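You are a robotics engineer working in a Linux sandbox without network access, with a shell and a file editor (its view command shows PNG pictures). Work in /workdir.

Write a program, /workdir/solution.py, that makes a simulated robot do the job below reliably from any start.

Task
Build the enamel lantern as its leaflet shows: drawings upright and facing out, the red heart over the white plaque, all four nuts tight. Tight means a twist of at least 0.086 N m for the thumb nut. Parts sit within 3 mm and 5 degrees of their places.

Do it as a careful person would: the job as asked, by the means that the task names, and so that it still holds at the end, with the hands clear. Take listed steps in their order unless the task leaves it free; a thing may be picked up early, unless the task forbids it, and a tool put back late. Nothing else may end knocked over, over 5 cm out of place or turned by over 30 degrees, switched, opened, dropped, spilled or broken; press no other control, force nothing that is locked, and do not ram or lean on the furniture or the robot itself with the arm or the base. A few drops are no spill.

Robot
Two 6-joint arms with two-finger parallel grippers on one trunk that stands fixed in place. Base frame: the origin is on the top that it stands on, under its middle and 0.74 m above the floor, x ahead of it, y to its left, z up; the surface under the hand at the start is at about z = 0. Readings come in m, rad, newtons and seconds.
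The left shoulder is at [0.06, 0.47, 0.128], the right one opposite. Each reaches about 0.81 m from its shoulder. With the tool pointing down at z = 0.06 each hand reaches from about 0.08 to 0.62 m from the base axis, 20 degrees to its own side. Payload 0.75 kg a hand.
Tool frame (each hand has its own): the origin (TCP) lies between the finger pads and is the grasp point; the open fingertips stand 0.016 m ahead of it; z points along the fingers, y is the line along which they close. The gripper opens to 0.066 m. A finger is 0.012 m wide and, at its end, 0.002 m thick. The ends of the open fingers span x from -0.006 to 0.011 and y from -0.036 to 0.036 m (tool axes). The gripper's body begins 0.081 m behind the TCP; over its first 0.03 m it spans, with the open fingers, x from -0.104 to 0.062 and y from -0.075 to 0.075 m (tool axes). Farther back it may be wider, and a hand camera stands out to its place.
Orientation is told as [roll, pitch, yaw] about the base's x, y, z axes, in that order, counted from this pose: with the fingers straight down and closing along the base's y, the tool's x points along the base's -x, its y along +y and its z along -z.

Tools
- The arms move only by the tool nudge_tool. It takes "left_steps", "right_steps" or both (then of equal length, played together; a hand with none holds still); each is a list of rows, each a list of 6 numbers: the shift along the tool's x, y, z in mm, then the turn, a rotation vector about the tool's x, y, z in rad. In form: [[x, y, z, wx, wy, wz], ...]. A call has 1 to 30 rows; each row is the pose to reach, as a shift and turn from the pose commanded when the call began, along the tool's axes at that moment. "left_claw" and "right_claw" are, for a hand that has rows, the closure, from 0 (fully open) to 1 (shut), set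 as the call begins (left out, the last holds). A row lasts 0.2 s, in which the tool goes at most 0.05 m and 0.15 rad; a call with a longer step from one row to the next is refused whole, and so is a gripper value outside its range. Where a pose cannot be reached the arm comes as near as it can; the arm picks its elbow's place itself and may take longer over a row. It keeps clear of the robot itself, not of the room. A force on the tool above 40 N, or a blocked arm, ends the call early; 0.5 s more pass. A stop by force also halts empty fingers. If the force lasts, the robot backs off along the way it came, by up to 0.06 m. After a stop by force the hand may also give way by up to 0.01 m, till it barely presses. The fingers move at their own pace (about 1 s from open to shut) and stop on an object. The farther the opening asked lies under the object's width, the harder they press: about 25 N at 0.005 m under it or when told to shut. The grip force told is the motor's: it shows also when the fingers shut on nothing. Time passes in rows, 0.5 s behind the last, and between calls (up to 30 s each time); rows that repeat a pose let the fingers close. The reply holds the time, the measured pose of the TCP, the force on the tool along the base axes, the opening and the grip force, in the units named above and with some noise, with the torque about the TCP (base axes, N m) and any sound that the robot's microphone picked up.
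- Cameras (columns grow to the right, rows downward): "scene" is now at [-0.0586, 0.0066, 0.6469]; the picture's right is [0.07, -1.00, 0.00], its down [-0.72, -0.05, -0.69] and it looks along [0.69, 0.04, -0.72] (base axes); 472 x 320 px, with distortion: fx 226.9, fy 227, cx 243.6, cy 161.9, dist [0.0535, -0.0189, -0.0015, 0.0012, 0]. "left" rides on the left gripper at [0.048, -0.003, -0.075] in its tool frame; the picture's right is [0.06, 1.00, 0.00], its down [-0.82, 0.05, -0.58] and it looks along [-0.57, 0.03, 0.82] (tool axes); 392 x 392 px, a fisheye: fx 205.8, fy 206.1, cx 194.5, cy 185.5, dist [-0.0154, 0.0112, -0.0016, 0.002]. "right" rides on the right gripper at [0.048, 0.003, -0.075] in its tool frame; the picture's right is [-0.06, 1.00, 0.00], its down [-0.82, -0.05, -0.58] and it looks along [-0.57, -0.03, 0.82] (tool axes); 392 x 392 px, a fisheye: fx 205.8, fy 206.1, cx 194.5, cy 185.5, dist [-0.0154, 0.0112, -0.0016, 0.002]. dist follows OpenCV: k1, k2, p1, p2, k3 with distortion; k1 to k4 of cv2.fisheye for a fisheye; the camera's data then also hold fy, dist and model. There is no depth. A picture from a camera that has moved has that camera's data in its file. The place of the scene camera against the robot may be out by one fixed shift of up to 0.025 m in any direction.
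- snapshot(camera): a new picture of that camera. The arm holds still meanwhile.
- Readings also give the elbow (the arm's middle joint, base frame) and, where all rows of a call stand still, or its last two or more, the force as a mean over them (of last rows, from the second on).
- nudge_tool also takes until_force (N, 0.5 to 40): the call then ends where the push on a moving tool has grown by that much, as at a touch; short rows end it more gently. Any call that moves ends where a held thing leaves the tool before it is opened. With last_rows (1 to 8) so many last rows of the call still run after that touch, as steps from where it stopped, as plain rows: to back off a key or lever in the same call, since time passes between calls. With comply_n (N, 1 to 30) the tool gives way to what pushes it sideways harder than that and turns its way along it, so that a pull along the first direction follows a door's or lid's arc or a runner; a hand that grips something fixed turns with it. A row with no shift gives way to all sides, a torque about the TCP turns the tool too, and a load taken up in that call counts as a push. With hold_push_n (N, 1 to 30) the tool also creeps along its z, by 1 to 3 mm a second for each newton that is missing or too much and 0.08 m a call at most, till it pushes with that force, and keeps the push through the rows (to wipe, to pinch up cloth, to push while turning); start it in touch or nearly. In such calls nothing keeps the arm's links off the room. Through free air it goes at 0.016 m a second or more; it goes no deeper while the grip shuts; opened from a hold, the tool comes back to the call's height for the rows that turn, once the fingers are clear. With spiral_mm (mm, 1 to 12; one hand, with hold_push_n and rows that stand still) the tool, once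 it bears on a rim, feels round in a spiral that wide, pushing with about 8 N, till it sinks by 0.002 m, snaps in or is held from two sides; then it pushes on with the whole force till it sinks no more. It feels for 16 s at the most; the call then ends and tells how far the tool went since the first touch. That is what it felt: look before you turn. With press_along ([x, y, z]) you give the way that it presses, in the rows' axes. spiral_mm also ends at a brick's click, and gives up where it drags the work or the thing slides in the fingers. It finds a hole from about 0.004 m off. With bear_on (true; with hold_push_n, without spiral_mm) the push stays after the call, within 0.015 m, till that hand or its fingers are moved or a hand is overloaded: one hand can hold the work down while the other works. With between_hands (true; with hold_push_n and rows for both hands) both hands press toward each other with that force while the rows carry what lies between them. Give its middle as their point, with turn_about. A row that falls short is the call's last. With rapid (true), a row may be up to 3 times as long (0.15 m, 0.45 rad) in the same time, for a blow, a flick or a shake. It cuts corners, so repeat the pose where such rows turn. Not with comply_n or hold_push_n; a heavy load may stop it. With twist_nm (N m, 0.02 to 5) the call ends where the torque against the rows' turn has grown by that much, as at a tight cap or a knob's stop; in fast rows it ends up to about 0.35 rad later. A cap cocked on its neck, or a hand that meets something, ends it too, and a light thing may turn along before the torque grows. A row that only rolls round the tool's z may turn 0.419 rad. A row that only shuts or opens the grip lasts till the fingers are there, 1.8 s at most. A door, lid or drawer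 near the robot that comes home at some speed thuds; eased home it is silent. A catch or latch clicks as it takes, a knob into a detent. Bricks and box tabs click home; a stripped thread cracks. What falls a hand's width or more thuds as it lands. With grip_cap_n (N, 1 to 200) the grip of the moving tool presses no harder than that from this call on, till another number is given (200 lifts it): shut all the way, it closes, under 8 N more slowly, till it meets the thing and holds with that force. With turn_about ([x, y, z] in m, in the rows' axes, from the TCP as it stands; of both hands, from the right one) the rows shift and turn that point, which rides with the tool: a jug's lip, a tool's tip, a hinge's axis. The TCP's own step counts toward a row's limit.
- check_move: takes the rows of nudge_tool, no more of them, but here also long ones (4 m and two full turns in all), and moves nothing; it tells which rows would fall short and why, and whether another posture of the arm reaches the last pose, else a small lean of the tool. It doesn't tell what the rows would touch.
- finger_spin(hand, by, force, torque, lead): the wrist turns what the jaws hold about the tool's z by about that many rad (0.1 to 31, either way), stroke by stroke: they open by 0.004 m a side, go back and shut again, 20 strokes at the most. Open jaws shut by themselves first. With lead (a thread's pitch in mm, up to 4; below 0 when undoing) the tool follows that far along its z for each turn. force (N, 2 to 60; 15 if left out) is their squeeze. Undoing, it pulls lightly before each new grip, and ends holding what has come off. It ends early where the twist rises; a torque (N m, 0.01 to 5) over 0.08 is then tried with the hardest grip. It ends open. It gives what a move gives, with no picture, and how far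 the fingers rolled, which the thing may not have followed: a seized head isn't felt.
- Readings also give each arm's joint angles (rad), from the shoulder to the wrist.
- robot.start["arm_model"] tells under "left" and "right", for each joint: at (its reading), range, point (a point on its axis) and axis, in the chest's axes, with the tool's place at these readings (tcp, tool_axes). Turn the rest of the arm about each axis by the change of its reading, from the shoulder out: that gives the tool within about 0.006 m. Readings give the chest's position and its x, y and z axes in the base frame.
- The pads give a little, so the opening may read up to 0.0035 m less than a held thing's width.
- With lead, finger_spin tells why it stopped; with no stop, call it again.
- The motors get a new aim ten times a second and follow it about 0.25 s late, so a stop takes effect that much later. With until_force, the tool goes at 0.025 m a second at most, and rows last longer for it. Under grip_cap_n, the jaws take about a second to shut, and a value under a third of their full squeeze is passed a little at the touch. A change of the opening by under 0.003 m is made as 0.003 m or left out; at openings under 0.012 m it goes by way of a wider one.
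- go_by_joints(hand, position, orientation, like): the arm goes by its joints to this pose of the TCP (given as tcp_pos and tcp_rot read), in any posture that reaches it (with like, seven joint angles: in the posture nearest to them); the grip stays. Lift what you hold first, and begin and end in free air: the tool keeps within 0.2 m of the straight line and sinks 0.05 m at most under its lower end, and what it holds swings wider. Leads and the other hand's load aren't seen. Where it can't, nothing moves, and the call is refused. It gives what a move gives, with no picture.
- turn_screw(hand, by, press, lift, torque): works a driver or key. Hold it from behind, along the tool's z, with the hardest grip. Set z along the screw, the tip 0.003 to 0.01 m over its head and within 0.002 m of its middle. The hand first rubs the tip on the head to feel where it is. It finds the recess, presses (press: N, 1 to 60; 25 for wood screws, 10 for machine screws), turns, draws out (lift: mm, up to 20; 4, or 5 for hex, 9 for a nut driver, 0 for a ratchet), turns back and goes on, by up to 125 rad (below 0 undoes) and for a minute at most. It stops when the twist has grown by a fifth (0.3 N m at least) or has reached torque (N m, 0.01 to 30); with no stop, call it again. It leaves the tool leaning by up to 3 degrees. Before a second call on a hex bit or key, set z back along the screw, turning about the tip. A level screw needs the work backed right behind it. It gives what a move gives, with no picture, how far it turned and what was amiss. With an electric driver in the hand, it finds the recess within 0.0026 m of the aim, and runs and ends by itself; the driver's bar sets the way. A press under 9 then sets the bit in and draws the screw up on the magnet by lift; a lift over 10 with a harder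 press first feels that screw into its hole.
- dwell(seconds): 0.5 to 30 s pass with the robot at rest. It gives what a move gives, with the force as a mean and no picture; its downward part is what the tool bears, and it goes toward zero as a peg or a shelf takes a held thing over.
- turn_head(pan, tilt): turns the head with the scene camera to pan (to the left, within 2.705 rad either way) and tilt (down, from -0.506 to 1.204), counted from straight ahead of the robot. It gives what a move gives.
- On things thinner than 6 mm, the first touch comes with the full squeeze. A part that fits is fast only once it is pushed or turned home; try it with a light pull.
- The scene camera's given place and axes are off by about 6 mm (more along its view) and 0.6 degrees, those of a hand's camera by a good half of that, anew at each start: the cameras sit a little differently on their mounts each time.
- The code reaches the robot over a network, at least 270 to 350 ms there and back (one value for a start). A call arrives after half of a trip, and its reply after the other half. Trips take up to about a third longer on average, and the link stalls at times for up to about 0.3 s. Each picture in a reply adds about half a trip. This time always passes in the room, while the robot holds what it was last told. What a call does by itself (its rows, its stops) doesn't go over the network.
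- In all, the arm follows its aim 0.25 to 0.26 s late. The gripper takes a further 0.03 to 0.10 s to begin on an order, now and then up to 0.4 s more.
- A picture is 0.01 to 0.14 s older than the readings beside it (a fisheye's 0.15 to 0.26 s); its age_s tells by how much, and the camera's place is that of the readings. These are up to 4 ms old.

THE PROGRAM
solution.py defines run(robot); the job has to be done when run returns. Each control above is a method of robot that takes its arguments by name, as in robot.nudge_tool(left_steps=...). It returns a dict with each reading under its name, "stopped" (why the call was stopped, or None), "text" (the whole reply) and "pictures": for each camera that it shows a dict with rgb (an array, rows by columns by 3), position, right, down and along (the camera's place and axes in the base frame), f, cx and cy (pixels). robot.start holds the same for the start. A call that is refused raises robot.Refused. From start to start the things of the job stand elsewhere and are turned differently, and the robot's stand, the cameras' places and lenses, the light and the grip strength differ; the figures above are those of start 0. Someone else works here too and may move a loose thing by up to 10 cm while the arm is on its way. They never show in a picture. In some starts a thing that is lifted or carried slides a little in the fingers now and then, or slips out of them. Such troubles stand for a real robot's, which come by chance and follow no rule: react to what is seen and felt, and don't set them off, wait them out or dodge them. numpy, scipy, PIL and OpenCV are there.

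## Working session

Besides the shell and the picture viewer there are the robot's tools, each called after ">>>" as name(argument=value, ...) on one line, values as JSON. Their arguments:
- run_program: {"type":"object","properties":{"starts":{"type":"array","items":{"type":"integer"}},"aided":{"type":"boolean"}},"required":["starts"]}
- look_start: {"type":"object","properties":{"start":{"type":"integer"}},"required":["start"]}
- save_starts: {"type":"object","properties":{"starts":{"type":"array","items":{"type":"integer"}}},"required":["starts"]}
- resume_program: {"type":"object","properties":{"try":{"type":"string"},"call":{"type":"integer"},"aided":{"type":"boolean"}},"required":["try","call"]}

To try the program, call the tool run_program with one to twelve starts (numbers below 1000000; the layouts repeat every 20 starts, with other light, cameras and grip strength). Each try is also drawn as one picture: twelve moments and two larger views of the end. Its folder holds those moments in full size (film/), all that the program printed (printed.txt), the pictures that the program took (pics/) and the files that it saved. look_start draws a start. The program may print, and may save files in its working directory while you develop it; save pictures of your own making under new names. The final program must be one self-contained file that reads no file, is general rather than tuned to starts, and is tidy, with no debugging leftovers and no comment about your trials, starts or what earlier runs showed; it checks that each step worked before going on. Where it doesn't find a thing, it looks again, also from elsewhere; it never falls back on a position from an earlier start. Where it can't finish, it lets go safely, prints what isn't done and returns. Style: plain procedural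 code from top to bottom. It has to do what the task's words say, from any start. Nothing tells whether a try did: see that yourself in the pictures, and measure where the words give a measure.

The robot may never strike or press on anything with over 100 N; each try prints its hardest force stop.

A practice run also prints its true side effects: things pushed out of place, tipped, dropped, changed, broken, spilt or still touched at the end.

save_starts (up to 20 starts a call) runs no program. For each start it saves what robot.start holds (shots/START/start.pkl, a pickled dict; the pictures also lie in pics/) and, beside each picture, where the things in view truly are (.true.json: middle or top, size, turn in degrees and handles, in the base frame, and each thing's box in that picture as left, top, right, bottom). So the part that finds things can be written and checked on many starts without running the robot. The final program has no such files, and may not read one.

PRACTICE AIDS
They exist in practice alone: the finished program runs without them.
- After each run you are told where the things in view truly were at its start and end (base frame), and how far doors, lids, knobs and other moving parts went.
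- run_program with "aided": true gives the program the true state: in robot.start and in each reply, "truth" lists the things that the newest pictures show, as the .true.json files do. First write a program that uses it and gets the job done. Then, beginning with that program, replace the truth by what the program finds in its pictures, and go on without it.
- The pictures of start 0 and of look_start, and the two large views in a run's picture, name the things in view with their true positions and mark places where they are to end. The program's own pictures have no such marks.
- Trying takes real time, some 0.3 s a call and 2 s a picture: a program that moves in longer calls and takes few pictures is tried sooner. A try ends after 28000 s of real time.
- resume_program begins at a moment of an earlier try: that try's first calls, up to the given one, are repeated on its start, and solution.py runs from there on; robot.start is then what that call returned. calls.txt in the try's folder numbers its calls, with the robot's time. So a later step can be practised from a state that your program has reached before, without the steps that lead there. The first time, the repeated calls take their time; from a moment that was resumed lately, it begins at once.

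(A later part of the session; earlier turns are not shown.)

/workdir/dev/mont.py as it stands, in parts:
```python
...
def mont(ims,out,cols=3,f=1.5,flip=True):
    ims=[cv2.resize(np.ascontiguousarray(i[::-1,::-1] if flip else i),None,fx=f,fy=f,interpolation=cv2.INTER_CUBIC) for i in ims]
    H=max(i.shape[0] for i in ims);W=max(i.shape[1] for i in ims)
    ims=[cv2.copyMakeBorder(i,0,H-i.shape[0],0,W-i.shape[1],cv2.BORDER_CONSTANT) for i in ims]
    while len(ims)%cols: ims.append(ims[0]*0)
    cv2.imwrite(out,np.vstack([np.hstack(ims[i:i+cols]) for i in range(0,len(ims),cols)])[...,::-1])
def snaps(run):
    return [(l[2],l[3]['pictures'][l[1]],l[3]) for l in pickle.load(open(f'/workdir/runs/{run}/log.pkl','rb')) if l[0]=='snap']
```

```bash
cd /workdir; cat dev/lib0.py dev/kin.py dev/mont.py dev/vis0.py; cat dev/geo3.py; cat solution.py
```

```text
import numpy as np, pickle, os
from scipy.spatial.transform import Rotation as Rot
R0=np.diag([-1.,1,-1])
def rpy(r,p,y): return Rot.from_euler('xyz',[r,p,y]).as_matrix()@R0
class Bot:
    def __init__(s,robot):
        s.robot=robot; st=robot.start; s.last=st; s.log=[]
        s.cmd={h:(np.array(st[h+'_tcp_pos']),rpy(*st[h+'_tcp_rot'])) for h in('left','right')}
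    def go(s,h,p,R,step=0.04,hold=0,**kw):
        p0,Ra=s.cmd[h]; d=Ra.T@(np.array(p)-p0); w=Rot.from_matrix(Ra.T@R).as_rotvec()
        n=int(max(np.linalg.norm(d)/step,np.linalg.norm(w)/0.12))+1
        rows=[list(d*1000*(i+1)/n)+list(w*(i+1)/n) for i in range(n)]
        rows+= [rows[-1]]*hold
        r=s.robot.nudge_tool(**{h+'_steps':rows},**kw)
        s.cmd[h]=(np.array(p),R); s.last=r
        print('go',h,np.round(p,4),'got',r[h+'_tcp_pos'],r[h+'_tcp_rot'],'F',r[h+'_wrist_force'],'open',r[h+'_opening'],r['stopped'],[ (k,r[k]) for k in r if 'reach' in k or 'sound' in k])
        s.log.append(('go',h,s.cmd[h],r))
        return r
    def snap(s,c,tag=''):
        r=s.robot.snapshot(camera=c); s.log.append(('snap',c,tag,r)); return r
    def save(s): pickle.dump(s.log,open('log.pkl','wb'))
import numpy as np
from scipy.spatial.transform import Rotation as Rot
R0=np.diag([-1.,1,-1])
def rpy(r,p,y): return Rot.from_euler('xyz',[r,p,y]).as_matrix()@R0
def rot(w): return Rot.from_rotvec(w).as_matrix()
def log(R): return Rot.from_matrix(R).as_rotvec()
IDX=[0,1,3,4,5,6]
class Arm:
    def __init__(s,st,h):
        m=st['arm_model'][h]; c=np.array([0,0,0.128])
        s.at=np.array(m['at'])[IDX]; s.pt=np.array(m['point'])[IDX]+c; s.ax=np.array(m['axis'])[IDX]; s.ax/=np.linalg.norm(s.ax,axis=1)[:,None]
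        s.p=np.array(m['tcp'])+c; u,_,v=np.linalg.svd(np.array(m['tool_axes']).T); s.R=u@v
        s.rng=np.array(m['range'])[IDX]
    def fk(s,q):
        R=np.eye(3); t=np.zeros(3); A=[];P=[]
        for j in range(6):
            A.append(R@s.ax[j]); P.append(R@s.pt[j]+t)
            Q=rot(s.ax[j]*(q[j]-s.at[j])); t=t+R@(s.pt[j]-Q@s.pt[j]); R=R@Q
        p=R@s.p+t; A=np.array(A);P=np.array(P)
        J=np.vstack([np.cross(A,p-P).T,A.T])
        return p,R@s.R,J,P
    def ik(s,p,R,q):
        q=np.array(q,float)
        for i in range(30):
            p1,R1,J,_=s.fk(q); e=np.r_[p-p1,log(R@R1.T)]
            d=np.linalg.solve(J.T@J+1e-6*np.eye(6),J.T@e); q+=d*min(1,0.3/max(abs(d).max(),1e-9))
            if abs(d).max()<1e-6: break
        return q
import cv2,sys,pickle,numpy as np
def mont(ims,out,cols=3,f=1.5,flip=True):
    ims=[cv2.resize(np.ascontiguousarray(i[::-1,::-1] if flip else i),None,fx=f,fy=f,interpolation=cv2.INTER_CUBIC) for i in ims]
    H=max(i.shape[0] for i in ims);W=max(i.shape[1] for i in ims)
    ims=[cv2.copyMakeBorder(i,0,H-i.shape[0],0,W-i.shape[1],cv2.BORDER_CONSTANT) for i in ims]
    while len(ims)%cols: ims.append(ims[0]*0)
    cv2.imwrite(out,np.vstack([np.hstack(ims[i:i+cols]) for i in range(0,len(ims),cols)])[...,::-1])
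def snaps(run):
    return [(l[2],l[3]['pictures'][l[1]],l[3]) for l in pickle.load(open(f'/workdir/runs/{run}/log.pkl','rb')) if l[0]=='snap']
import numpy as np, cv2, pickle
from kin import *
def T(R=np.eye(3),p=(0,0,0)):
    M=np.eye(4); M[:3,:3]=R; M[:3,3]=p; return M
def inv(M): return T(M[:3,:3].T,-M[:3,:3].T@M[:3,3])
def ap(M,P): return P@M[:3,:3].T+M[:3,3]
def Rz(a): return rot([0,0,a])
def campose(pic):
    u,_,v=np.linalg.svd(np.array([pic['right'],pic['down'],pic['along']]).T); return T(u@v,pic['position'])
def proj(pic,Pc):
    x,y,z=Pc[...,0],Pc[...,1],Pc[...,2]; k=pic['dist']
    if pic['model']=='fisheye':
        r=np.hypot(x,y)+1e-12; t=np.arctan2(r,z); t2=t*t
        s=t*(1+t2*(k[0]+t2*(k[1]+t2*(k[2]+t2*k[3]))))/r
        a,b=x*s,y*s
    else:
        x,y=x/z,y/z; r2=x*x+y*y; s=1+r2*(k[0]+r2*(k[1]+r2*k[4]))
        a=x*s+2*k[2]*x*y+k[3]*(r2+2*x*x); b=y*s+k[2]*(r2+2*y*y)+2*k[3]*x*y
    return np.stack([pic['f']*a+pic['cx'],pic['fy']*b+pic['cy']],-1)
def rays(pic,uv):
    uv=np.asarray(uv,float).reshape(-1,1,2); K=np.array([[pic['f'],0,pic['cx']],[0,pic['fy'],pic['cy']],[0,0,1]])
    if pic['model']=='fisheye':
        a=(uv[:,0]-K[:2,2])/[K[0,0],K[1,1]]; d=np.linalg.norm(a,axis=1)+1e-12; t=d.copy(); k=pic['dist']
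        for i in range(6):
            t2=t*t; t=d/(1+t2*(k[0]+t2*(k[1]+t2*(k[2]+t2*k[3]))))
        return np.c_[a/d[:,None]*np.sin(t)[:,None],np.cos(t)]
    a=cv2.undistortPoints(uv,K,np.array(pic['dist']))[:,0]; a=np.c_[a,np.ones(len(a))]
    return a/np.linalg.norm(a,axis=1)[:,None]
def seg(a,b,step=0.004,trim=0.0015):
    a=np.array(a,float);b=np.array(b,float);L=np.linalg.norm(b-a);t=(b-a)/L
    return a+t*np.linspace(trim,L-trim,max(2,int(round(step if step>1 else L/step))))[:,None],t
def hits(solids,c,P):
    """solids: list of (kind, M, half)"""
    out=np.zeros(len(P),bool)
    for kind,M,h in solids:
        Mi=inv(M); o=ap(Mi,c); d=ap(Mi,P)-o; h=np.array(h)-0.0003
        d=np.where(abs(d)<1e-9,1e-9,d)
        a=(-h-o)/d; b=(h-o)/d; lo=np.minimum(a,b); hi=np.maximum(a,b)
        if kind=='cyl':
            A=d[:,0]**2+d[:,1]**2; B=o[0]*d[:,0]+o[1]*d[:,1]; C=o[0]**2+o[1]**2-h[0]**2; D=B*B-A*C
            s=np.sqrt(np.maximum(D,0)); lo[:,0]=np.where(D>0,(-B-s)/A,9); hi[:,0]=(-B+s)/A
        out|=np.maximum(lo.max(1),0)<np.minimum(hi.min(1),1)
    return out
def profiles(img,uv,n,L,w=1):
    s=np.arange(-L-1,L+1.01,0.5); t=np.stack([-n[:,1],n[:,0]],1); acc=0
    for k in range(-w,w+1):
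        q=(uv[:,None]+s[None,:,None]*n[:,None]+k*t[:,None]).astype(np.float32)
        acc=acc+cv2.remap(img,q[...,0],q[...,1],cv2.INTER_LINEAR,borderMode=cv2.BORDER_REPLICATE)
    acc/=2*w+1
    return s[1:-1],acc[:,2:]-acc[:,:-2],acc[:,1:-1]
def prep(rgb): return cv2.GaussianBlur(rgb.astype(np.float32),(0,0),0.6)
def peaks(img,uv,n,L,K=3):
    s,g,c=profiles(img,uv,n,L); m=np.linalg.norm(g,axis=2)
    a,b,d=m[:,:-2],m[:,1:-1],m[:,2:]; ok=(b>=a)&(b>d)
    off=s[1:-1]+0.25*(a-d)/np.minimum(a-2*b+d,-1e-6)
    st=np.where(ok,b,0); i=np.argsort(-st,1)[:,:K]; r=np.arange(len(uv))[:,None]
    return off[r,i],st[r,i],np.sign(g.sum(2)[:,1:-1][r,i])
def fingermask(rgb):
    g=cv2.GaussianBlur(rgb.astype(np.float32),(0,0),1.2); mx=g.max(2); mn=g.min(2)
    m=((mx<75)&(mx-mn<16)).astype(np.uint8); m=cv2.morphologyEx(m,cv2.MORPH_OPEN,np.ones((5,5)))
    n,l,st,_=cv2.connectedComponentsWithStats(m); m=np.isin(l,[i for i in range(1,n) if st[i,4]>1500]).astype(np.uint8)
    return cv2.dilate(m,np.ones((7,7)))>0
def draw(pic,uv,f=3,col=(0,255,0),im=None):
    if im is None: im=cv2.resize((255*(pic['rgb']/255.)**0.75).astype(np.uint8),None,fx=f,fy=f,interpolation=cv2.INTER_CUBIC)
    for u in uv:
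        if np.all(abs(u)<2000): cv2.circle(im,(int(((u[0]+.5)*f-.5)*16),int(((u[1]+.5)*f-.5)*16)),12,col,-1,cv2.LINE_AA,4)
    return im
import sys; sys.path.insert(0,'/workdir/dev')
from core import *; from mont import *; from vis0 import fingermask, draw
np.set_printoptions(precision=2,suppress=True,linewidth=200)
G=dict(hw=58,bz=6,top=22,rs=41,rr=2.05,rtop=108,ps=9.6,pd=3,cr=22,cd=1.5,fw=55,fz=23,fb=15,fh=41,fr=26,fhr=2.8,fx=-50,fy=-185,
 bx0=-115,bx1=160,by0=-320,by1=345,prx=25,pry=120,prz=20,px=110,py=205,pw=9,pz=95,pg=1.5,pgd=3,qx=86,qy=-190,qhx=50,qhy=100,qz=22)
def build(G):
    g=type('g',(),G); Q=[(a,b) for a in(1,-1) for b in(1,-1)]
    base=[block(0,0,g.hw,g.hw,g.bz,g.top,WALNUT,[block(a*g.rs,b*g.rs,g.ps,g.ps,g.top-g.pd,g.top,WALNUT*.9) for a,b in Q]+[drum(0,0,g.cr,g.top-g.cd,g.top,WALNUT*.9)])]+[drum(a*g.rs,b*g.rs,g.rr,g.top-g.pd,g.rtop,BRASS,step=4) for a,b in Q]
    frame=[block(0,0,g.fw,g.fw,g.fb,g.fz,WALNUT,[drum(0,0,g.fr,g.fb,g.fz,WALNUT*.8)]+[drum(a*g.fh,b*g.fh,g.fhr,g.fb,g.fz,SHADE) for a,b in Q])]
    m=g.pw-g.pgd/2
    post=[block(0,0,g.pw,g.pw,g.prz,g.pz,WALNUT,[drum(0,0,2.65,g.prz,g.pz,SHADE*.5)]+[block(s*m,0,g.pgd/2,g.pg,g.prz,g.pz,SHADE,step=6) for s in(1,-1)]+[block(0,s*m,g.pg,g.pgd/2,g.prz,g.pz,SHADE,step=6) for s in(1,-1)])]
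    P=[dict(pose=pose(),solids=base),dict(pose=pose((g.fx*MM,g.fy*MM,0)),solids=frame),
       dict(pose=pose(),solids=[block((g.bx0+g.bx1)/2,(g.by0+g.by1)/2,(g.bx1-g.bx0)/2,(g.by1-g.by0)/2,0,6,BOARD,step=10)]),
       dict(pose=pose((g.px*MM,g.py*MM,0)),solids=[block(0,0,g.prx,g.pry,6,g.prz,PINE,step=5)]),
       dict(pose=pose((g.qx*MM,g.qy*MM,0)),solids=[block(0,0,g.qhx,g.qhy,6,g.qz,PINE,step=5)])]
    P+=[dict(pose=pose((g.px*MM,(g.py-90+60*i)*MM,0)),solids=post) for i in range(4)]
    return P
def fit(pic,C,P,wanted,plan,sig=(.002,.002,.004,.02,.02,.01)):
    img=cv2.GaussianBlur(pic['rgb'].astype(np.float32),(0,0),0.6); mask=fingermask(pic['rgb']); sig=np.array(sig); o=np.array([0,0,.05])
    for L,M in plan:
        e=expected_edges(pic,C,P,wanted,mask); off,st=edge_peaks(img,e,L); g=e['slope']; J=-np.c_[g,np.cross(e['point']-o,g)]
        x,w,r,top=best_match(J*sig,off,st,np.zeros(6),M); x=x*sig
        C=pose(o+x[:3])@pose(R=rot(x[3:]))@pose(-o)@C
    e.update(J=J,w=w,r=r,top=top); return C,e
def show(pic,e,f=3):
    im=draw(pic,e['uv'][abs(e['r'])<.6],f); return draw(pic,e['uv'][abs(e['r'])>=.6],f,(255,0,0),im)
def allpts(P,wanted,eye): return np.vstack([carry(P[k]['pose'],outline(P[k],eye)[:,:3]) for k in wanted])
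if __name__=='__main__':
    D,_=pickle.load(open('tmp/geo2.pkl','rb')); P=build(G)
    for d in D:
        d['C'],d['f']=fit(d['pic'],d['C'],P,[0,1],((10,400),(8,400),(5,200),(3,0),(2,0)),(.003,.003,.008,.03,.03,.01))
    print([round(float(np.mean(abs(d['f']['r'])<.6)),2) for d in D])
    pickle.dump((D,G),open('tmp/geo3.pkl','wb'))
    ims=[]
    for i in (0,8,39,25):
        d=D[i]; e=expected_edges(d['pic'],d['C'],P,range(len(P))); ims.append(draw(d['pic'],e['uv'],3)[:800])
    mont(ims,'tmp/a.png',cols=2,f=.8)
import sys; sys.path.insert(0,'/workdir/dev')
from lib0 import *
def run(robot):
    b=Bot(robot)
    T={t['name']:t for t in robot.start['truth']['things']} if isinstance(robot.start['truth'],dict) else {t['name']:t for t in robot.start['truth']}
    c=np.array(T['lantern base']['centre']); c[2]=0
    b.go('right',[0.25,-0.3,0.25],rpy(0,0,0))
    for h,o in (('left',[0.25,0.3,0.25]),('right',[0.25,-0.3,0.25])):
        sg=1 if h=='left' else -1
        b.go(h,c+[0,0,0.2],rpy(0,0,0),hold=1); b.snap(h,'base')
        for p,R in [([0,0,0.145],rpy(0,0,0)),([0.02,0.03,0.15],rpy(0,0,0.8*sg)),([0.0,0.0,0.15],rpy(0,0,1.57*sg)),([0.0,0.0,0.15],rpy(0,0,-0.8*sg)),([0.0,0.0,0.15],rpy(0,0,-1.57*sg)),([0.0,0.0,0.15],rpy(0,0,-2.6*sg)),([0,0,0.145],rpy(0,0,0)),([-0.04,0,0.145],rpy(0,-0.4,0)),([0,0,0.145],rpy(0.35,0,0)),([0,0,0.145],rpy(-0.35,0,0)),([0,0,0.145],rpy(0,0,0))]:
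            b.go(h,c+p,R,hold=1); b.snap(h,'base')
        # small moves
        for d in [(1,0,0),(2,0,0),(3,0,0),(4,0,0),(6,0,0),(8,0,0),(6,0,0),(4,0,0),(2,0,0),(0,0,0),(-4,0,0),(0,0,0),(0,0,2),(0,0,4),(0,0,6),(0,0,10),(0,0,8),(0,0,6),(0,0,4),(0,0,0),(0,3,0),(0,6,0),(0,9,0),(0,6,0),(0,3,0),(0,0,0),(0,-3,0)]:
            b.go(h,c+[0,0,0.145]+np.array(d)/1000,rpy(0,0,0),hold=0)
            if d in [(8,0,0),(-4,0,0),(0,0,10),(0,9,0),(0,-3,0)]: b.snap(h,'small')
        b.go(h,c+[0,0,0.2],rpy(0,0,0))
        b.go(h,o,rpy(0,0,0))
        for cl in [0,0.25,0.5,0.72,1.0]:
            b.go(h,o,rpy(0,0,0),hold=4,**{h+'_claw':cl}); b.snap(h,'finger')
        b.go(h,o,rpy(0,0,0),hold=4,**{h+'_claw':0})
    b.save()
```

View /workdir/start0/pics/000_scene.png

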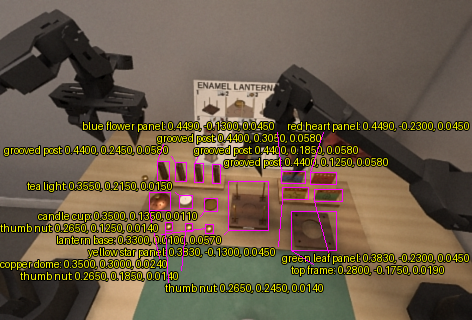

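```bash
cd /workdir; python3 -c "
import sys; sys.path.insert(0,'dev')
from mont import *
S=snaps('004_start0'); print(len(S),[s[0] for s in S])
mont([s[1]['rgb'] for s in S[:12]],'tmp/a.png',cols=4,f=1.2)
mont([s[1]['rgb'] for s in S[12:24]],'tmp/b.png',cols=4,f=1.2)
"; cat shots/0/*scene*.true.json | head -c 5000; ls shots/0 shots/0/pics; cat dev/arm1.py dev/fing1.py
```

```text
24 ['post', 'post', 'post', 'post', 'post', 'small', 'small', 'small', 'small', 'small', 'small', 'base', 'base', 'base', 'base', 'base', 'panel', 'panel', 'panel', 'panel', 'panel', 'panel', 'panel', 'panel']
shots/0:
pics
start.pkl

shots/0/pics:
000_left.json
000_left.png
000_left.true.json
000_right.json
000_right.png
000_right.true.json
000_scene.json
000_scene.png
000_scene.true.json
import sys; sys.path.insert(0,'/workdir/dev')
from geo3 import *; from kin import Arm,rpy,IDX
D,G=pickle.load(open('tmp/geo4.pkl','rb'))
def sk(v): return np.array([[0,-v[2],v[1]],[v[2],0,-v[0]],[-v[1],v[0],0]])
for s in (1,4,9):
  st=pickle.load(open(f'shots/{s}/start.pkl','rb'))
  for h in ('left','right'):
    a=Arm(st,h); rows={k:[] for k in('j','m','w','t')}; Y=[]
    for d in D:
        if d['s']!=s or d['h']!=h or np.mean(abs(d['f']['r'])<.6)<.6: continue
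        C=d['B']@d['C']; C0=d['B']@d['C0']; q=np.array(d['r'][h+'_joint angles'])[IDX]; p,R,J,_=a.fk(q); c=C0[:3,3]
        X=np.eye(6); X[:3,3:]=-sk(c-p)
        rows['j'].append(X@J); M=np.zeros((6,6)); M[:3,:3]=R; M[3:,3:]=R; rows['m'].append(M); rows['t'].append(X); rows['w'].append(np.eye(6)[:,:3]); Y.append(difference(C,C0))
    Y=np.array(Y); sc=np.array([1,1,1,.15,.15,.15])*1000
    for ks,pr in (('jm',[.05]*6+[.004]*3+[.006]*3),('jmw',[.05]*6+[.004]*3+[.006]*3+[.01]*3),('tm',[.01]*3+[.05]*3+[.004]*3+[.006]*3)):
        A=np.concatenate([np.array(rows[k]) for k in ks],2)*sc[None,:,None]*np.array(pr); A2=A.reshape(-1,A.shape[2])/0.3; y=(Y*sc).ravel()/0.3
        x=np.linalg.solve(A2.T@A2+np.eye(A2.shape[1]),A2.T@y); r=(y-A2@x).reshape(-1,6)*0.3
        print(s,h,ks,'res mm',r.std(0)[:3],'deg',np.degrees(r.std(0)[3:]/150),'x',(x*pr*1000).round(1))
import sys; sys.path.insert(0,'/workdir/dev')
from core import *; from mont import *; from kin import rpy
np.set_printoptions(precision=2,suppress=True,linewidth=200)
NOM={}
for h in('left','right'):
    Ms=[]
    for s in range(20):
        st=pickle.load(open(f'/workdir/shots/{s}/start.pkl','rb')); Ms.append(inverse(pose(st[h+'_tcp_pos'],rpy(*st[h+'_tcp_rot'])))@picture_pose(st['pictures'][h]))
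    Ms=np.array(Ms); u,_,v=np.linalg.svd(Ms.mean(0)[:3,:3]); NOM[h]=pose(Ms.mean(0)[:3,3],u@v)
    if __name__=='__main__': print(h,NOM[h][:3]*1000,Ms.std(0)[:3]*1000,rotvec(NOM[h][:3,:3])*1000)
if __name__=='__main__':
    pic=st['pictures']['right']; C=shifted(NOM['right'],np.array([2.3,-2,-4.4,0,0,0])*MM)
    for n,a,b in [('B',(412,92),(1155,96)),('A',(405,155),(1157,162)),('C',(585,722),(1290,775)),('K',(705,263),(1322,282)),('bt',(800,245),(1380,265)),('bo',(890,400),(1470,450)),('root',(878,470),(1462,545)),('w1',(467,207),(1188,218)),('w2',(627,707),(1307,760)),('hole',(841,580),(1435,668)),('far',(668,835),(1333,900))]:
        A=0;B=0
        for (X,Y),y in((a,.03295),((b[0]-928,b[1]),.00905)):
            d=C[:3,:3]@rays(pic,[160+X/4-.4,120+Y/4-.4])[0]; o=C[:3,3]-[0,y,0]; Pm=np.eye(3)-np.outer(d,d); A=A+Pm; B=B+Pm@o
        print(n,np.linalg.solve(A,B)*1000)
    for n,(X,Y),x in [('bump outer',(1760,400),.033),('bumpo2',(1660,235),.026),('e3',(1530,247),.02),('base outer',(1845,660),.024)]:
        d=C[:3,:3]@rays(pic,[160+(X-928)/4-.4,120+Y/4-.4])[0]; o=C[:3,3]-[0,.00905,0]; print(n,(o+d*(x-o[0])/d[0])*1000)cat: 'shots/0/*scene*.true.json': No such file or directory
```

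View /workdir/tmp/a.png

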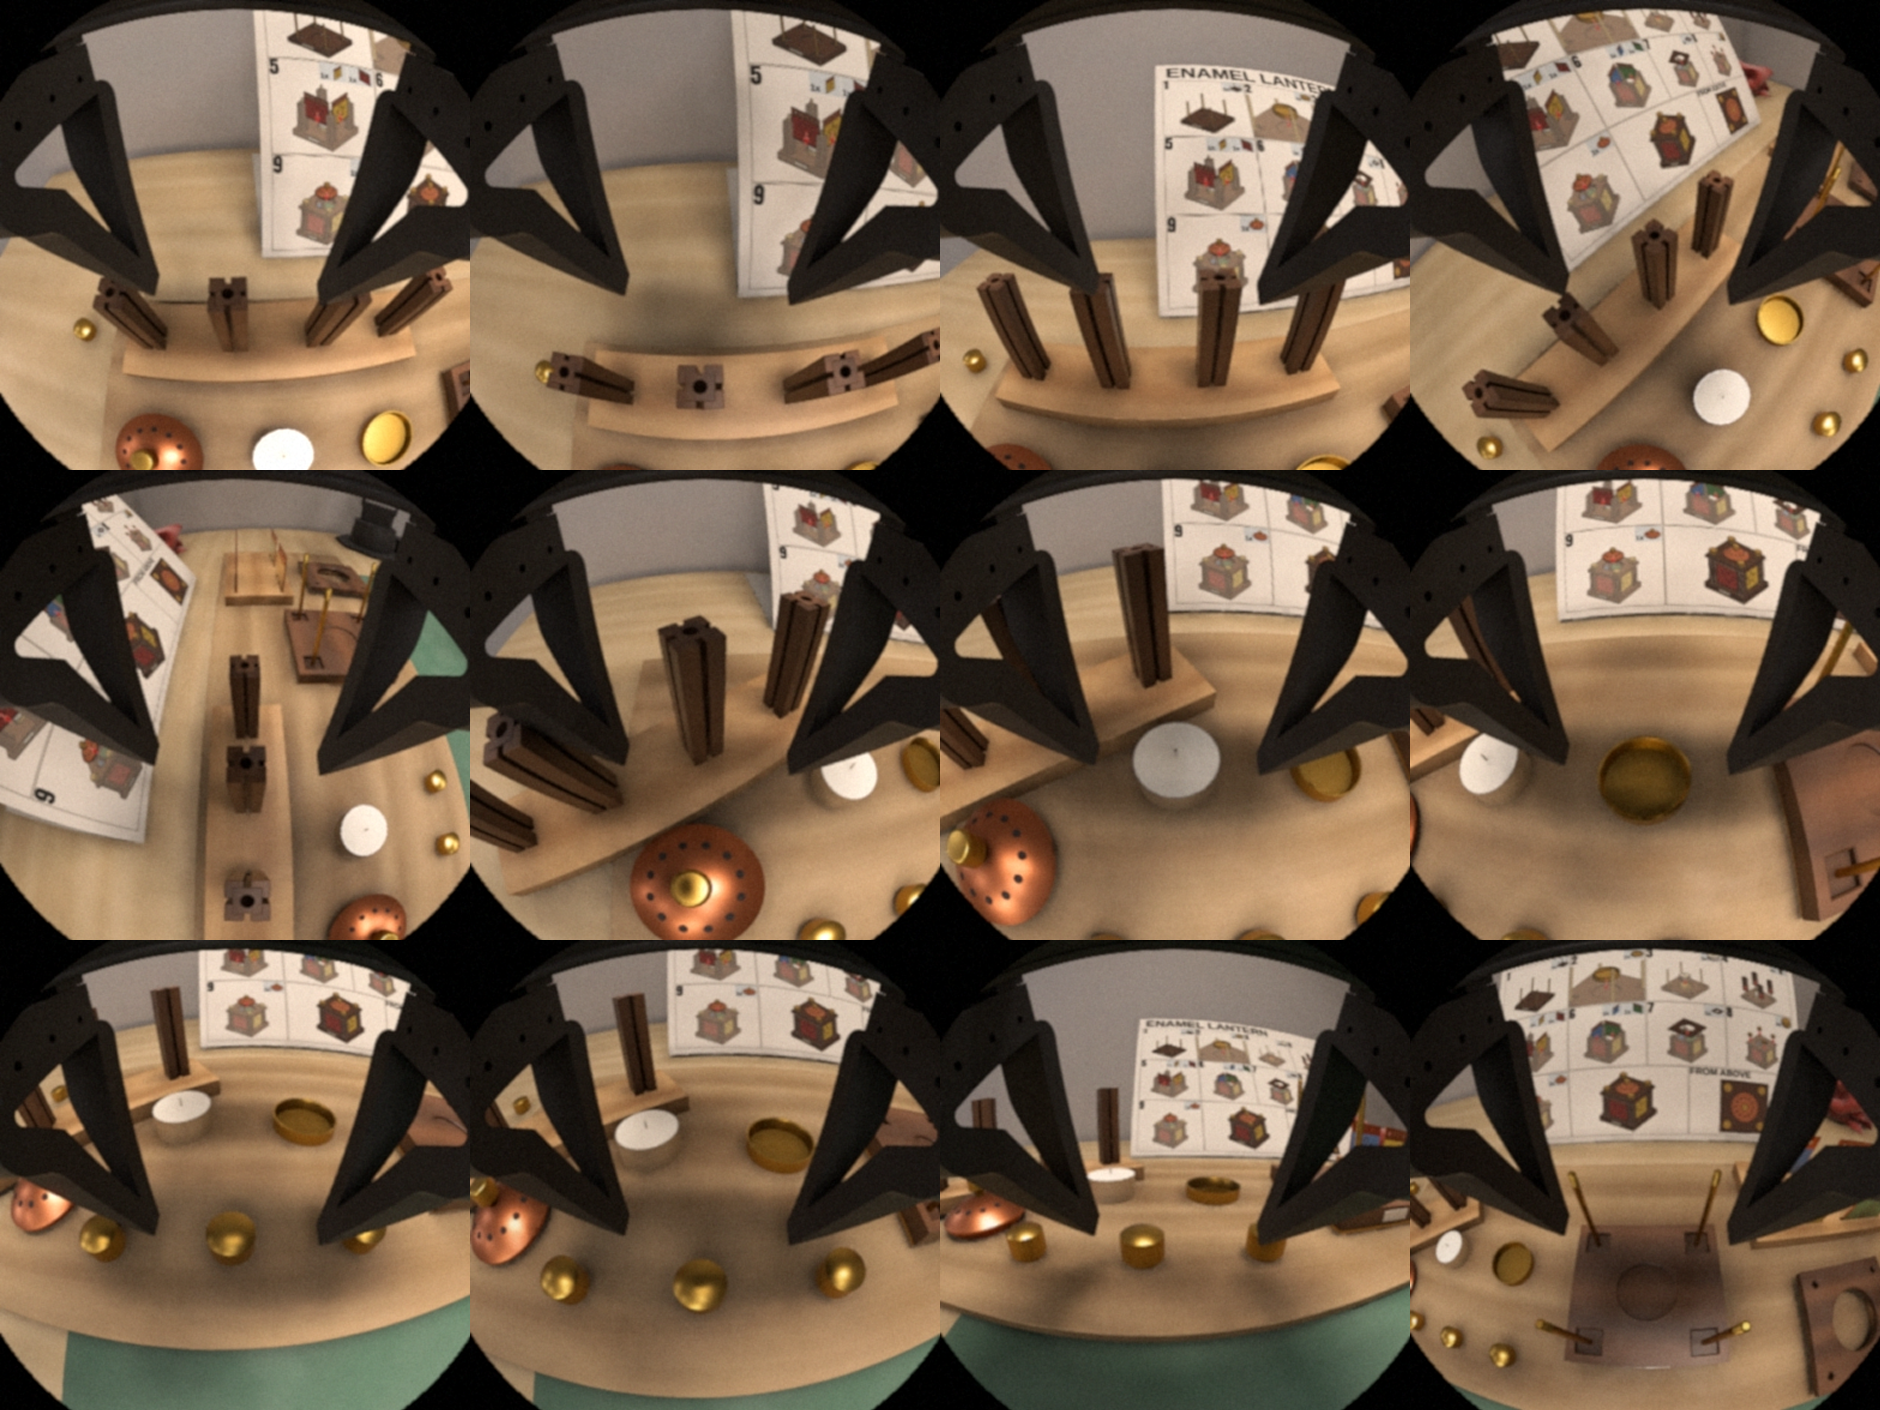

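View /workdir/tmp/b.png

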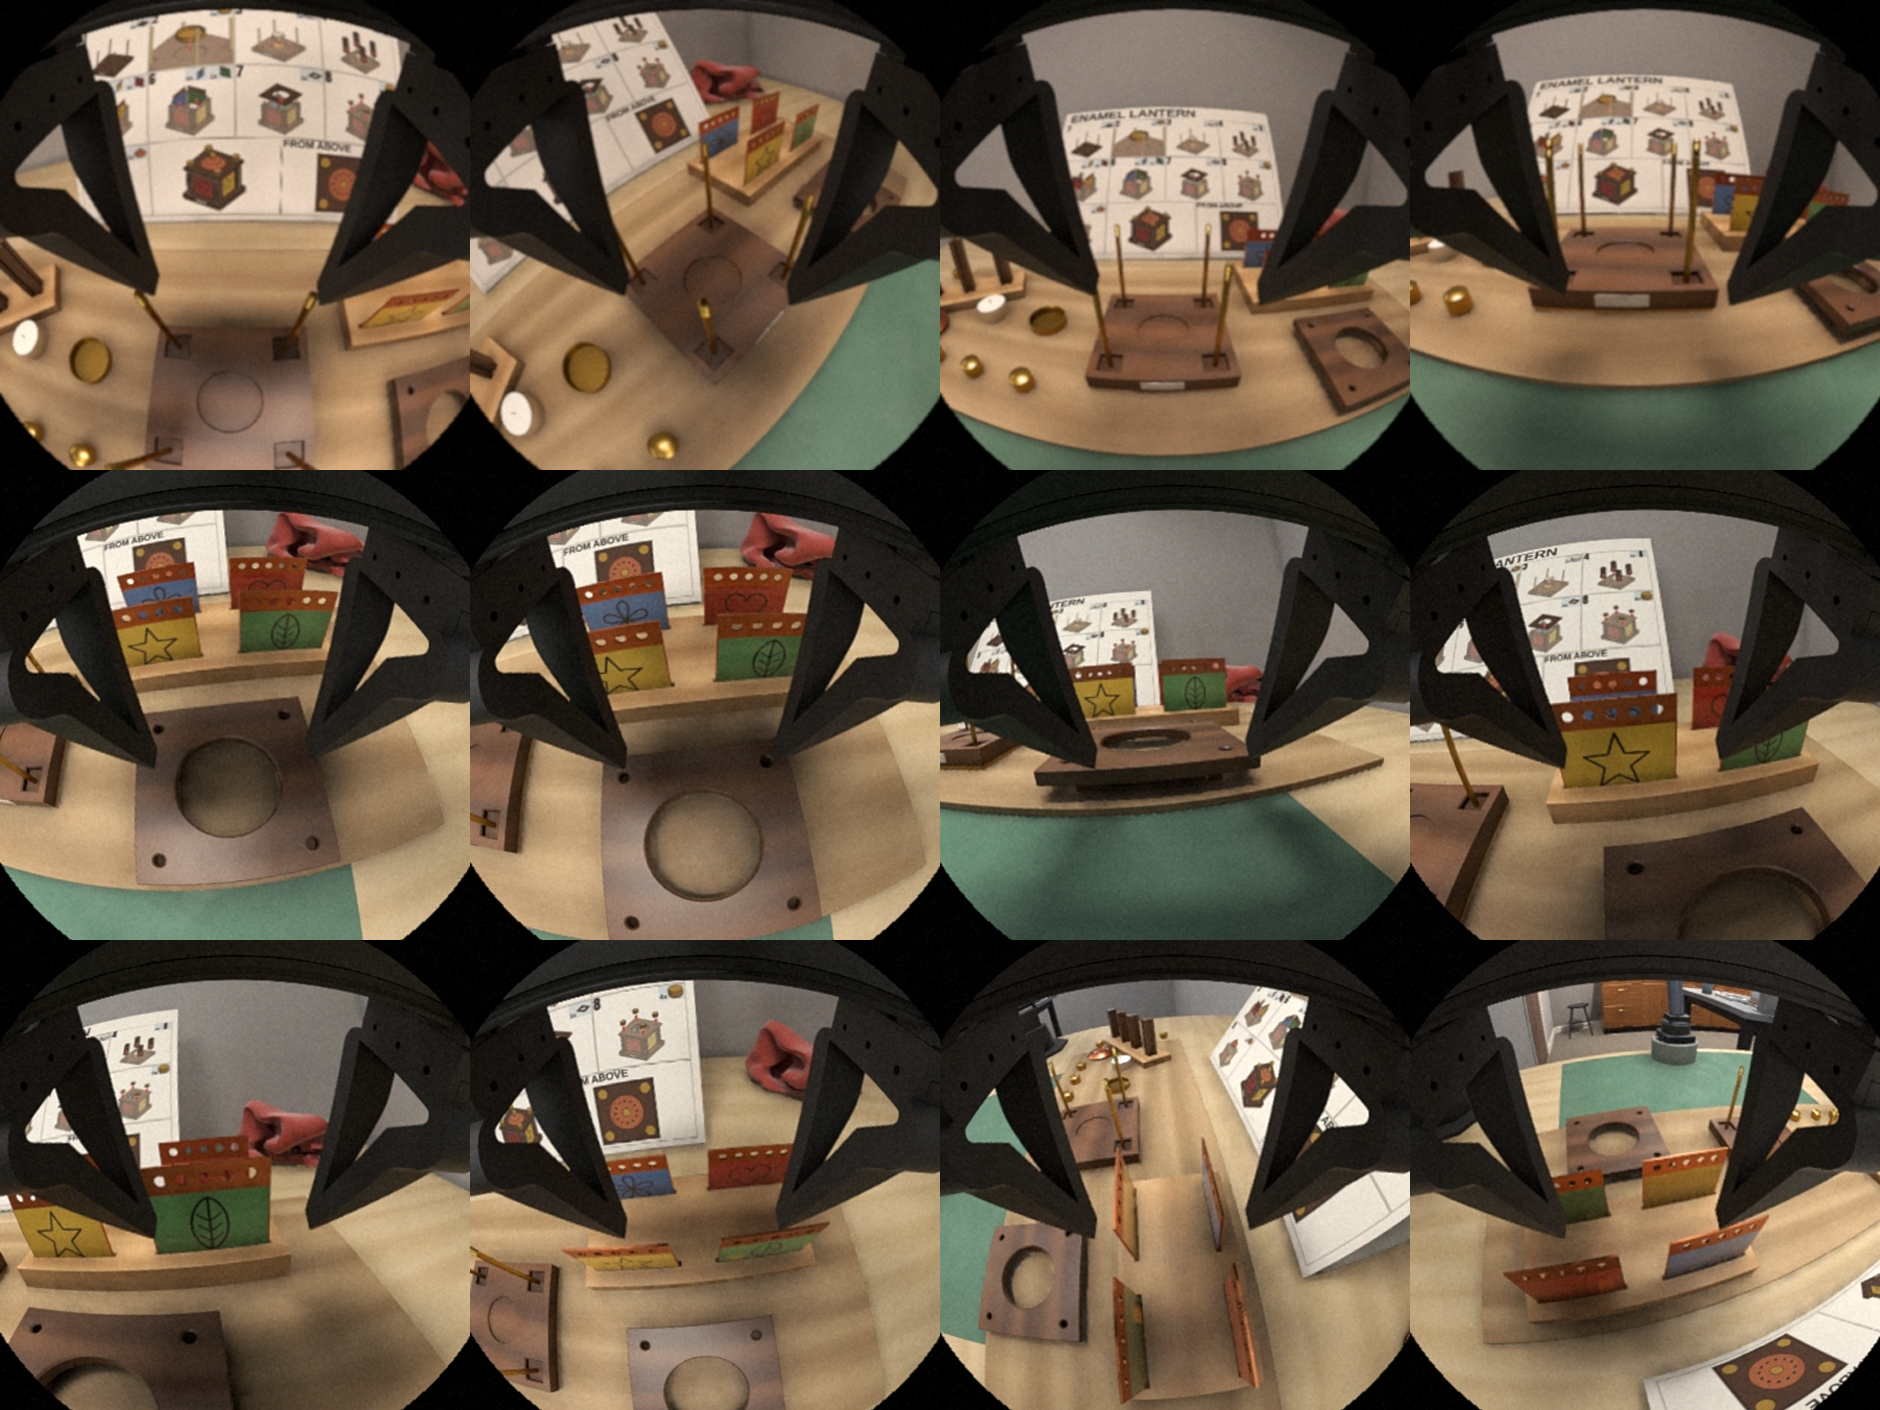

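```bash
cd /workdir; cat shots/0/pics/000_scene.true.json | python3 -c "
import json,sys
d=json.load(sys.stdin)
for t in (d['things'] if isinstance(d,dict) else d): print(t)
print({k:v for k,v in d.items() if k!='things'} if isinstance(d,dict) else '')
"; python3 dev/arm1.py
```

```text
{'name': 'lantern base', 'centre': [0.33, 0.01, 0.057], 'size': [0.116, 0.116, 0.102], 'yaw': -90.0, 'tilt': 0, 'foot_top_z': [0.006, 0.109], 'box': [228, 181, 268, 230]}
{'name': 'candle cup', 'centre': [0.35, 0.135, 0.011], 'size': [0.043, 0.043, 0.01], 'yaw': 90.0, 'tilt': 0, 'foot_top_z': [0.006, 0.016], 'box': [204, 198, 217, 211]}
{'name': 'tea light', 'centre': [0.355, 0.215, 0.015], 'size': [0.038, 0.038, 0.018], 'yaw': 90.0, 'tilt': 0, 'foot_top_z': [0.006, 0.024], 'box': [179, 195, 192, 208]}
{'name': 'grooved post', 'centre': [0.44, 0.125, 0.058], 'size': [0.018, 0.018, 0.075], 'yaw': -90.0, 'tilt': 0, 'foot_top_z': [0.02, 0.095], 'box': [212, 164, 220, 183]}
{'name': 'grooved post', 'centre': [0.44, 0.185, 0.058], 'size': [0.018, 0.018, 0.075], 'yaw': -90.0, 'tilt': 0, 'foot_top_z': [0.02, 0.095], 'box': [194, 163, 203, 182]}
{'name': 'grooved post', 'centre': [0.44, 0.245, 0.058], 'size': [0.018, 0.018, 0.075], 'yaw': -90.0, 'tilt': 0, 'foot_top_z': [0.02, 0.095], 'box': [175, 162, 186, 181]}
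{'name': 'grooved post', 'centre': [0.44, 0.305, 0.058], 'size': [0.018, 0.018, 0.075], 'yaw': -90.0, 'tilt': 0, 'foot_top_z': [0.02, 0.095], 'box': [157, 161, 169, 180]}
{'name': 'red heart panel', 'centre': [0.449, -0.23, 0.045], 'size': [0.07, 0.002, 0.069], 'yaw': -90.0, 'tilt': 3, 'foot_top_z': [0.01, 0.079], 'box': [310, 172, 336, 184]}
{'name': 'yellow star panel', 'centre': [0.383, -0.13, 0.045], 'size': [0.07, 0.002, 0.069], 'yaw': -90.0, 'tilt': 3, 'foot_top_z': [0.01, 0.079], 'box': [282, 187, 308, 199]}
{'name': 'green leaf panel', 'centre': [0.383, -0.23, 0.045], 'size': [0.07, 0.002, 0.069], 'yaw': -90.0, 'tilt': 3, 'foot_top_z': [0.01, 0.079], 'box': [314, 189, 342, 201]}
{'name': 'blue flower panel', 'centre': [0.449, -0.13, 0.045], 'size': [0.07, 0.002, 0.069], 'yaw': -90.0, 'tilt': 3, 'foot_top_z': [0.01, 0.079], 'box': [281, 171, 305, 183]}
{'name': 'top frame', 'centre': [0.28, -0.175, 0.019], 'size': [0.11, 0.11, 0.008], 'yaw': -90.0, 'tilt': 0, 'foot_top_z': [0.015, 0.023], 'box': [291, 211, 336, 250]}
{'name': 'copper dome', 'centre': [0.35, 0.3, 0.024], 'size': [0.066, 0.066, 0.036], 'yaw': 90.0, 'tilt': 0, 'foot_top_z': [0.006, 0.042], 'box': [149, 192, 170, 210]}
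{'name': 'thumb nut', 'centre': [0.265, 0.125, 0.014], 'size': [0.02, 0.02, 0.016], 'yaw': 90.0, 'tilt': 0, 'foot_top_z': [0.006, 0.023], 'box': [205, 224, 213, 233]}
{'name': 'thumb nut', 'centre': [0.265, 0.185, 0.014], 'size': [0.02, 0.02, 0.016], 'yaw': 90.0, 'tilt': 0, 'foot_top_z': [0.006, 0.023], 'box': [185, 223, 192, 231]}
{'name': 'thumb nut', 'centre': [0.265, 0.245, 0.014], 'size': [0.02, 0.02, 0.016], 'yaw': 90.0, 'tilt': 0, 'foot_top_z': [0.006, 0.023], 'box': [165, 222, 172, 230]}
{'time_s': 0.0}
1 left jm res mm [0.53 0.48 0.94] deg [0.21 0.13 0.07] x [ 21.4  23.3 -26.  -68.3   5.5   6.2  -2.3  -0.1   3.3  -3.8  -5.8   0.3]
1 left jmw res mm [0.42 0.42 0.97] deg [0.21 0.14 0.07] x [ 23.   20.1 -20.9 -68.3   4.    7.8  -2.2  -0.1   4.5  -3.7  -6.    0.3   1.1  -0.2   1.1]
1 left tm res mm [0.81 0.54 1.72] deg [0.24 0.19 0.69] x [  3.2  -2.7  -2.1  36.8 -56.5 -20.3  -2.3  -0.7   5.1  -2.   -4.8 -11.3]
1 right jm res mm [0.13 0.25 0.37] deg [0.07 0.06 0.11] x [ -2.   -4.6   3.5   6.3  -0.8 -36.4   2.3  -2.   -4.5  -0.9  -0.2  -0.5]
1 right jmw res mm [0.14 0.26 0.35] deg [0.08 0.05 0.11] x [ -3.2  -2.1   3.4   6.3  -3.3 -37.6   2.3  -2.   -4.3  -1.   -0.1  -0.4  -0.8  -0.2   1.5]
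1 right tm res mm [0.2  0.26 0.31] deg [0.08 0.1  0.11] x [ -0.5  -0.4   1.3   4.9   4.5   3.2   2.4  -3.5  -4.5  -0.7  -0.4 -31.6]
4 left jm res mm [0.31 0.23 0.53] deg [0.07 0.13 0.09] x [-26.2  -7.3   5.7  55.3  18.6 -26.2   7.9   0.   -4.7  -9.5   4.7   0.1]
4 left jmw res mm [0.18 0.23 0.54] deg [0.02 0.06 0.08] x [-15.9  -4.    1.6  55.3  19.6 -16.4   7.9  -0.1  -5.2 -10.1   4.4  -0.1   5.1   2.3  -0. ]
4 left tm res mm [0.56 0.44 1.18] deg [0.16 0.12 0.47] x [  1.9   5.6   2.4  -1.2  57.   18.3   8.1   1.3  -3.7 -12.2   3.5  21.9]
4 right jm res mm [0.46 0.52 0.34] deg [0.09 0.06 0.08] x [ -8.2  11.3 -18.   -6.7  30.7 -42.3  -3.8  -2.9   0.2  -3.9   0.2   0.4]
4 right jmw res mm [0.23 0.14 0.25] deg [0.05 0.03 0.06] x [ -0.   -2.2   5.3  -6.5  21.2 -33.4  -3.7  -2.9   1.7  -3.8   0.   -0.1   4.9   2.3   2.2]
4 right tm res mm [0.46 0.33 0.72] deg [0.06 0.14 0.18] x [  4.2  -3.    2.3 -24.1   2.6   2.   -3.6  -4.5   2.4  -3.1  -0.1 -31.2]
9 left jm res mm [0.51 0.8  0.5 ] deg [0.07 0.13 0.12] x [ 14.7 -16.1   8.5  25.  -58.4  26.4  -2.1   0.5   1.7   0.5  -1.5  -1.3]
9 left jmw res mm [0.38 0.27 0.49] deg [0.06 0.06 0.09] x [ -5.   -5.  -14.1  24.2 -47.7   7.6  -2.2   0.6  -0.3   0.9  -1.2  -0.3  -9.9   0.9  -3.5]
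9 left tm res mm [0.72 0.74 1.54] deg [0.15 0.38 0.3 ] x [ -9.3 -11.4   1.9 -68.2   9.2  -4.1  -2.2  -0.5  -1.1   2.1  -1.9 -17.1]
9 right jm res mm [0.28 0.21 0.32] deg [0.08 0.04 0.07] x [ -3.3  -8.2   2.6   7.7   2.7 -20.6   0.4   2.7   5.8  -0.7   1.1  -0.8]
9 right jmw res mm [0.28 0.2  0.31] deg [0.07 0.03 0.07] x [ -1.   -5.3   0.4   7.7   2.  -18.3   0.4   2.7   5.8  -0.6   1.   -0.8   1.   -0.9   0.8]
9 right tm res mm [0.27 0.17 0.2 ] deg [0.03 0.05 0.05] x [ -0.2  -1.2   3.5   4.8   7.6   1.6   0.5   2.    6.1  -0.2   0.6 -16. ]
```

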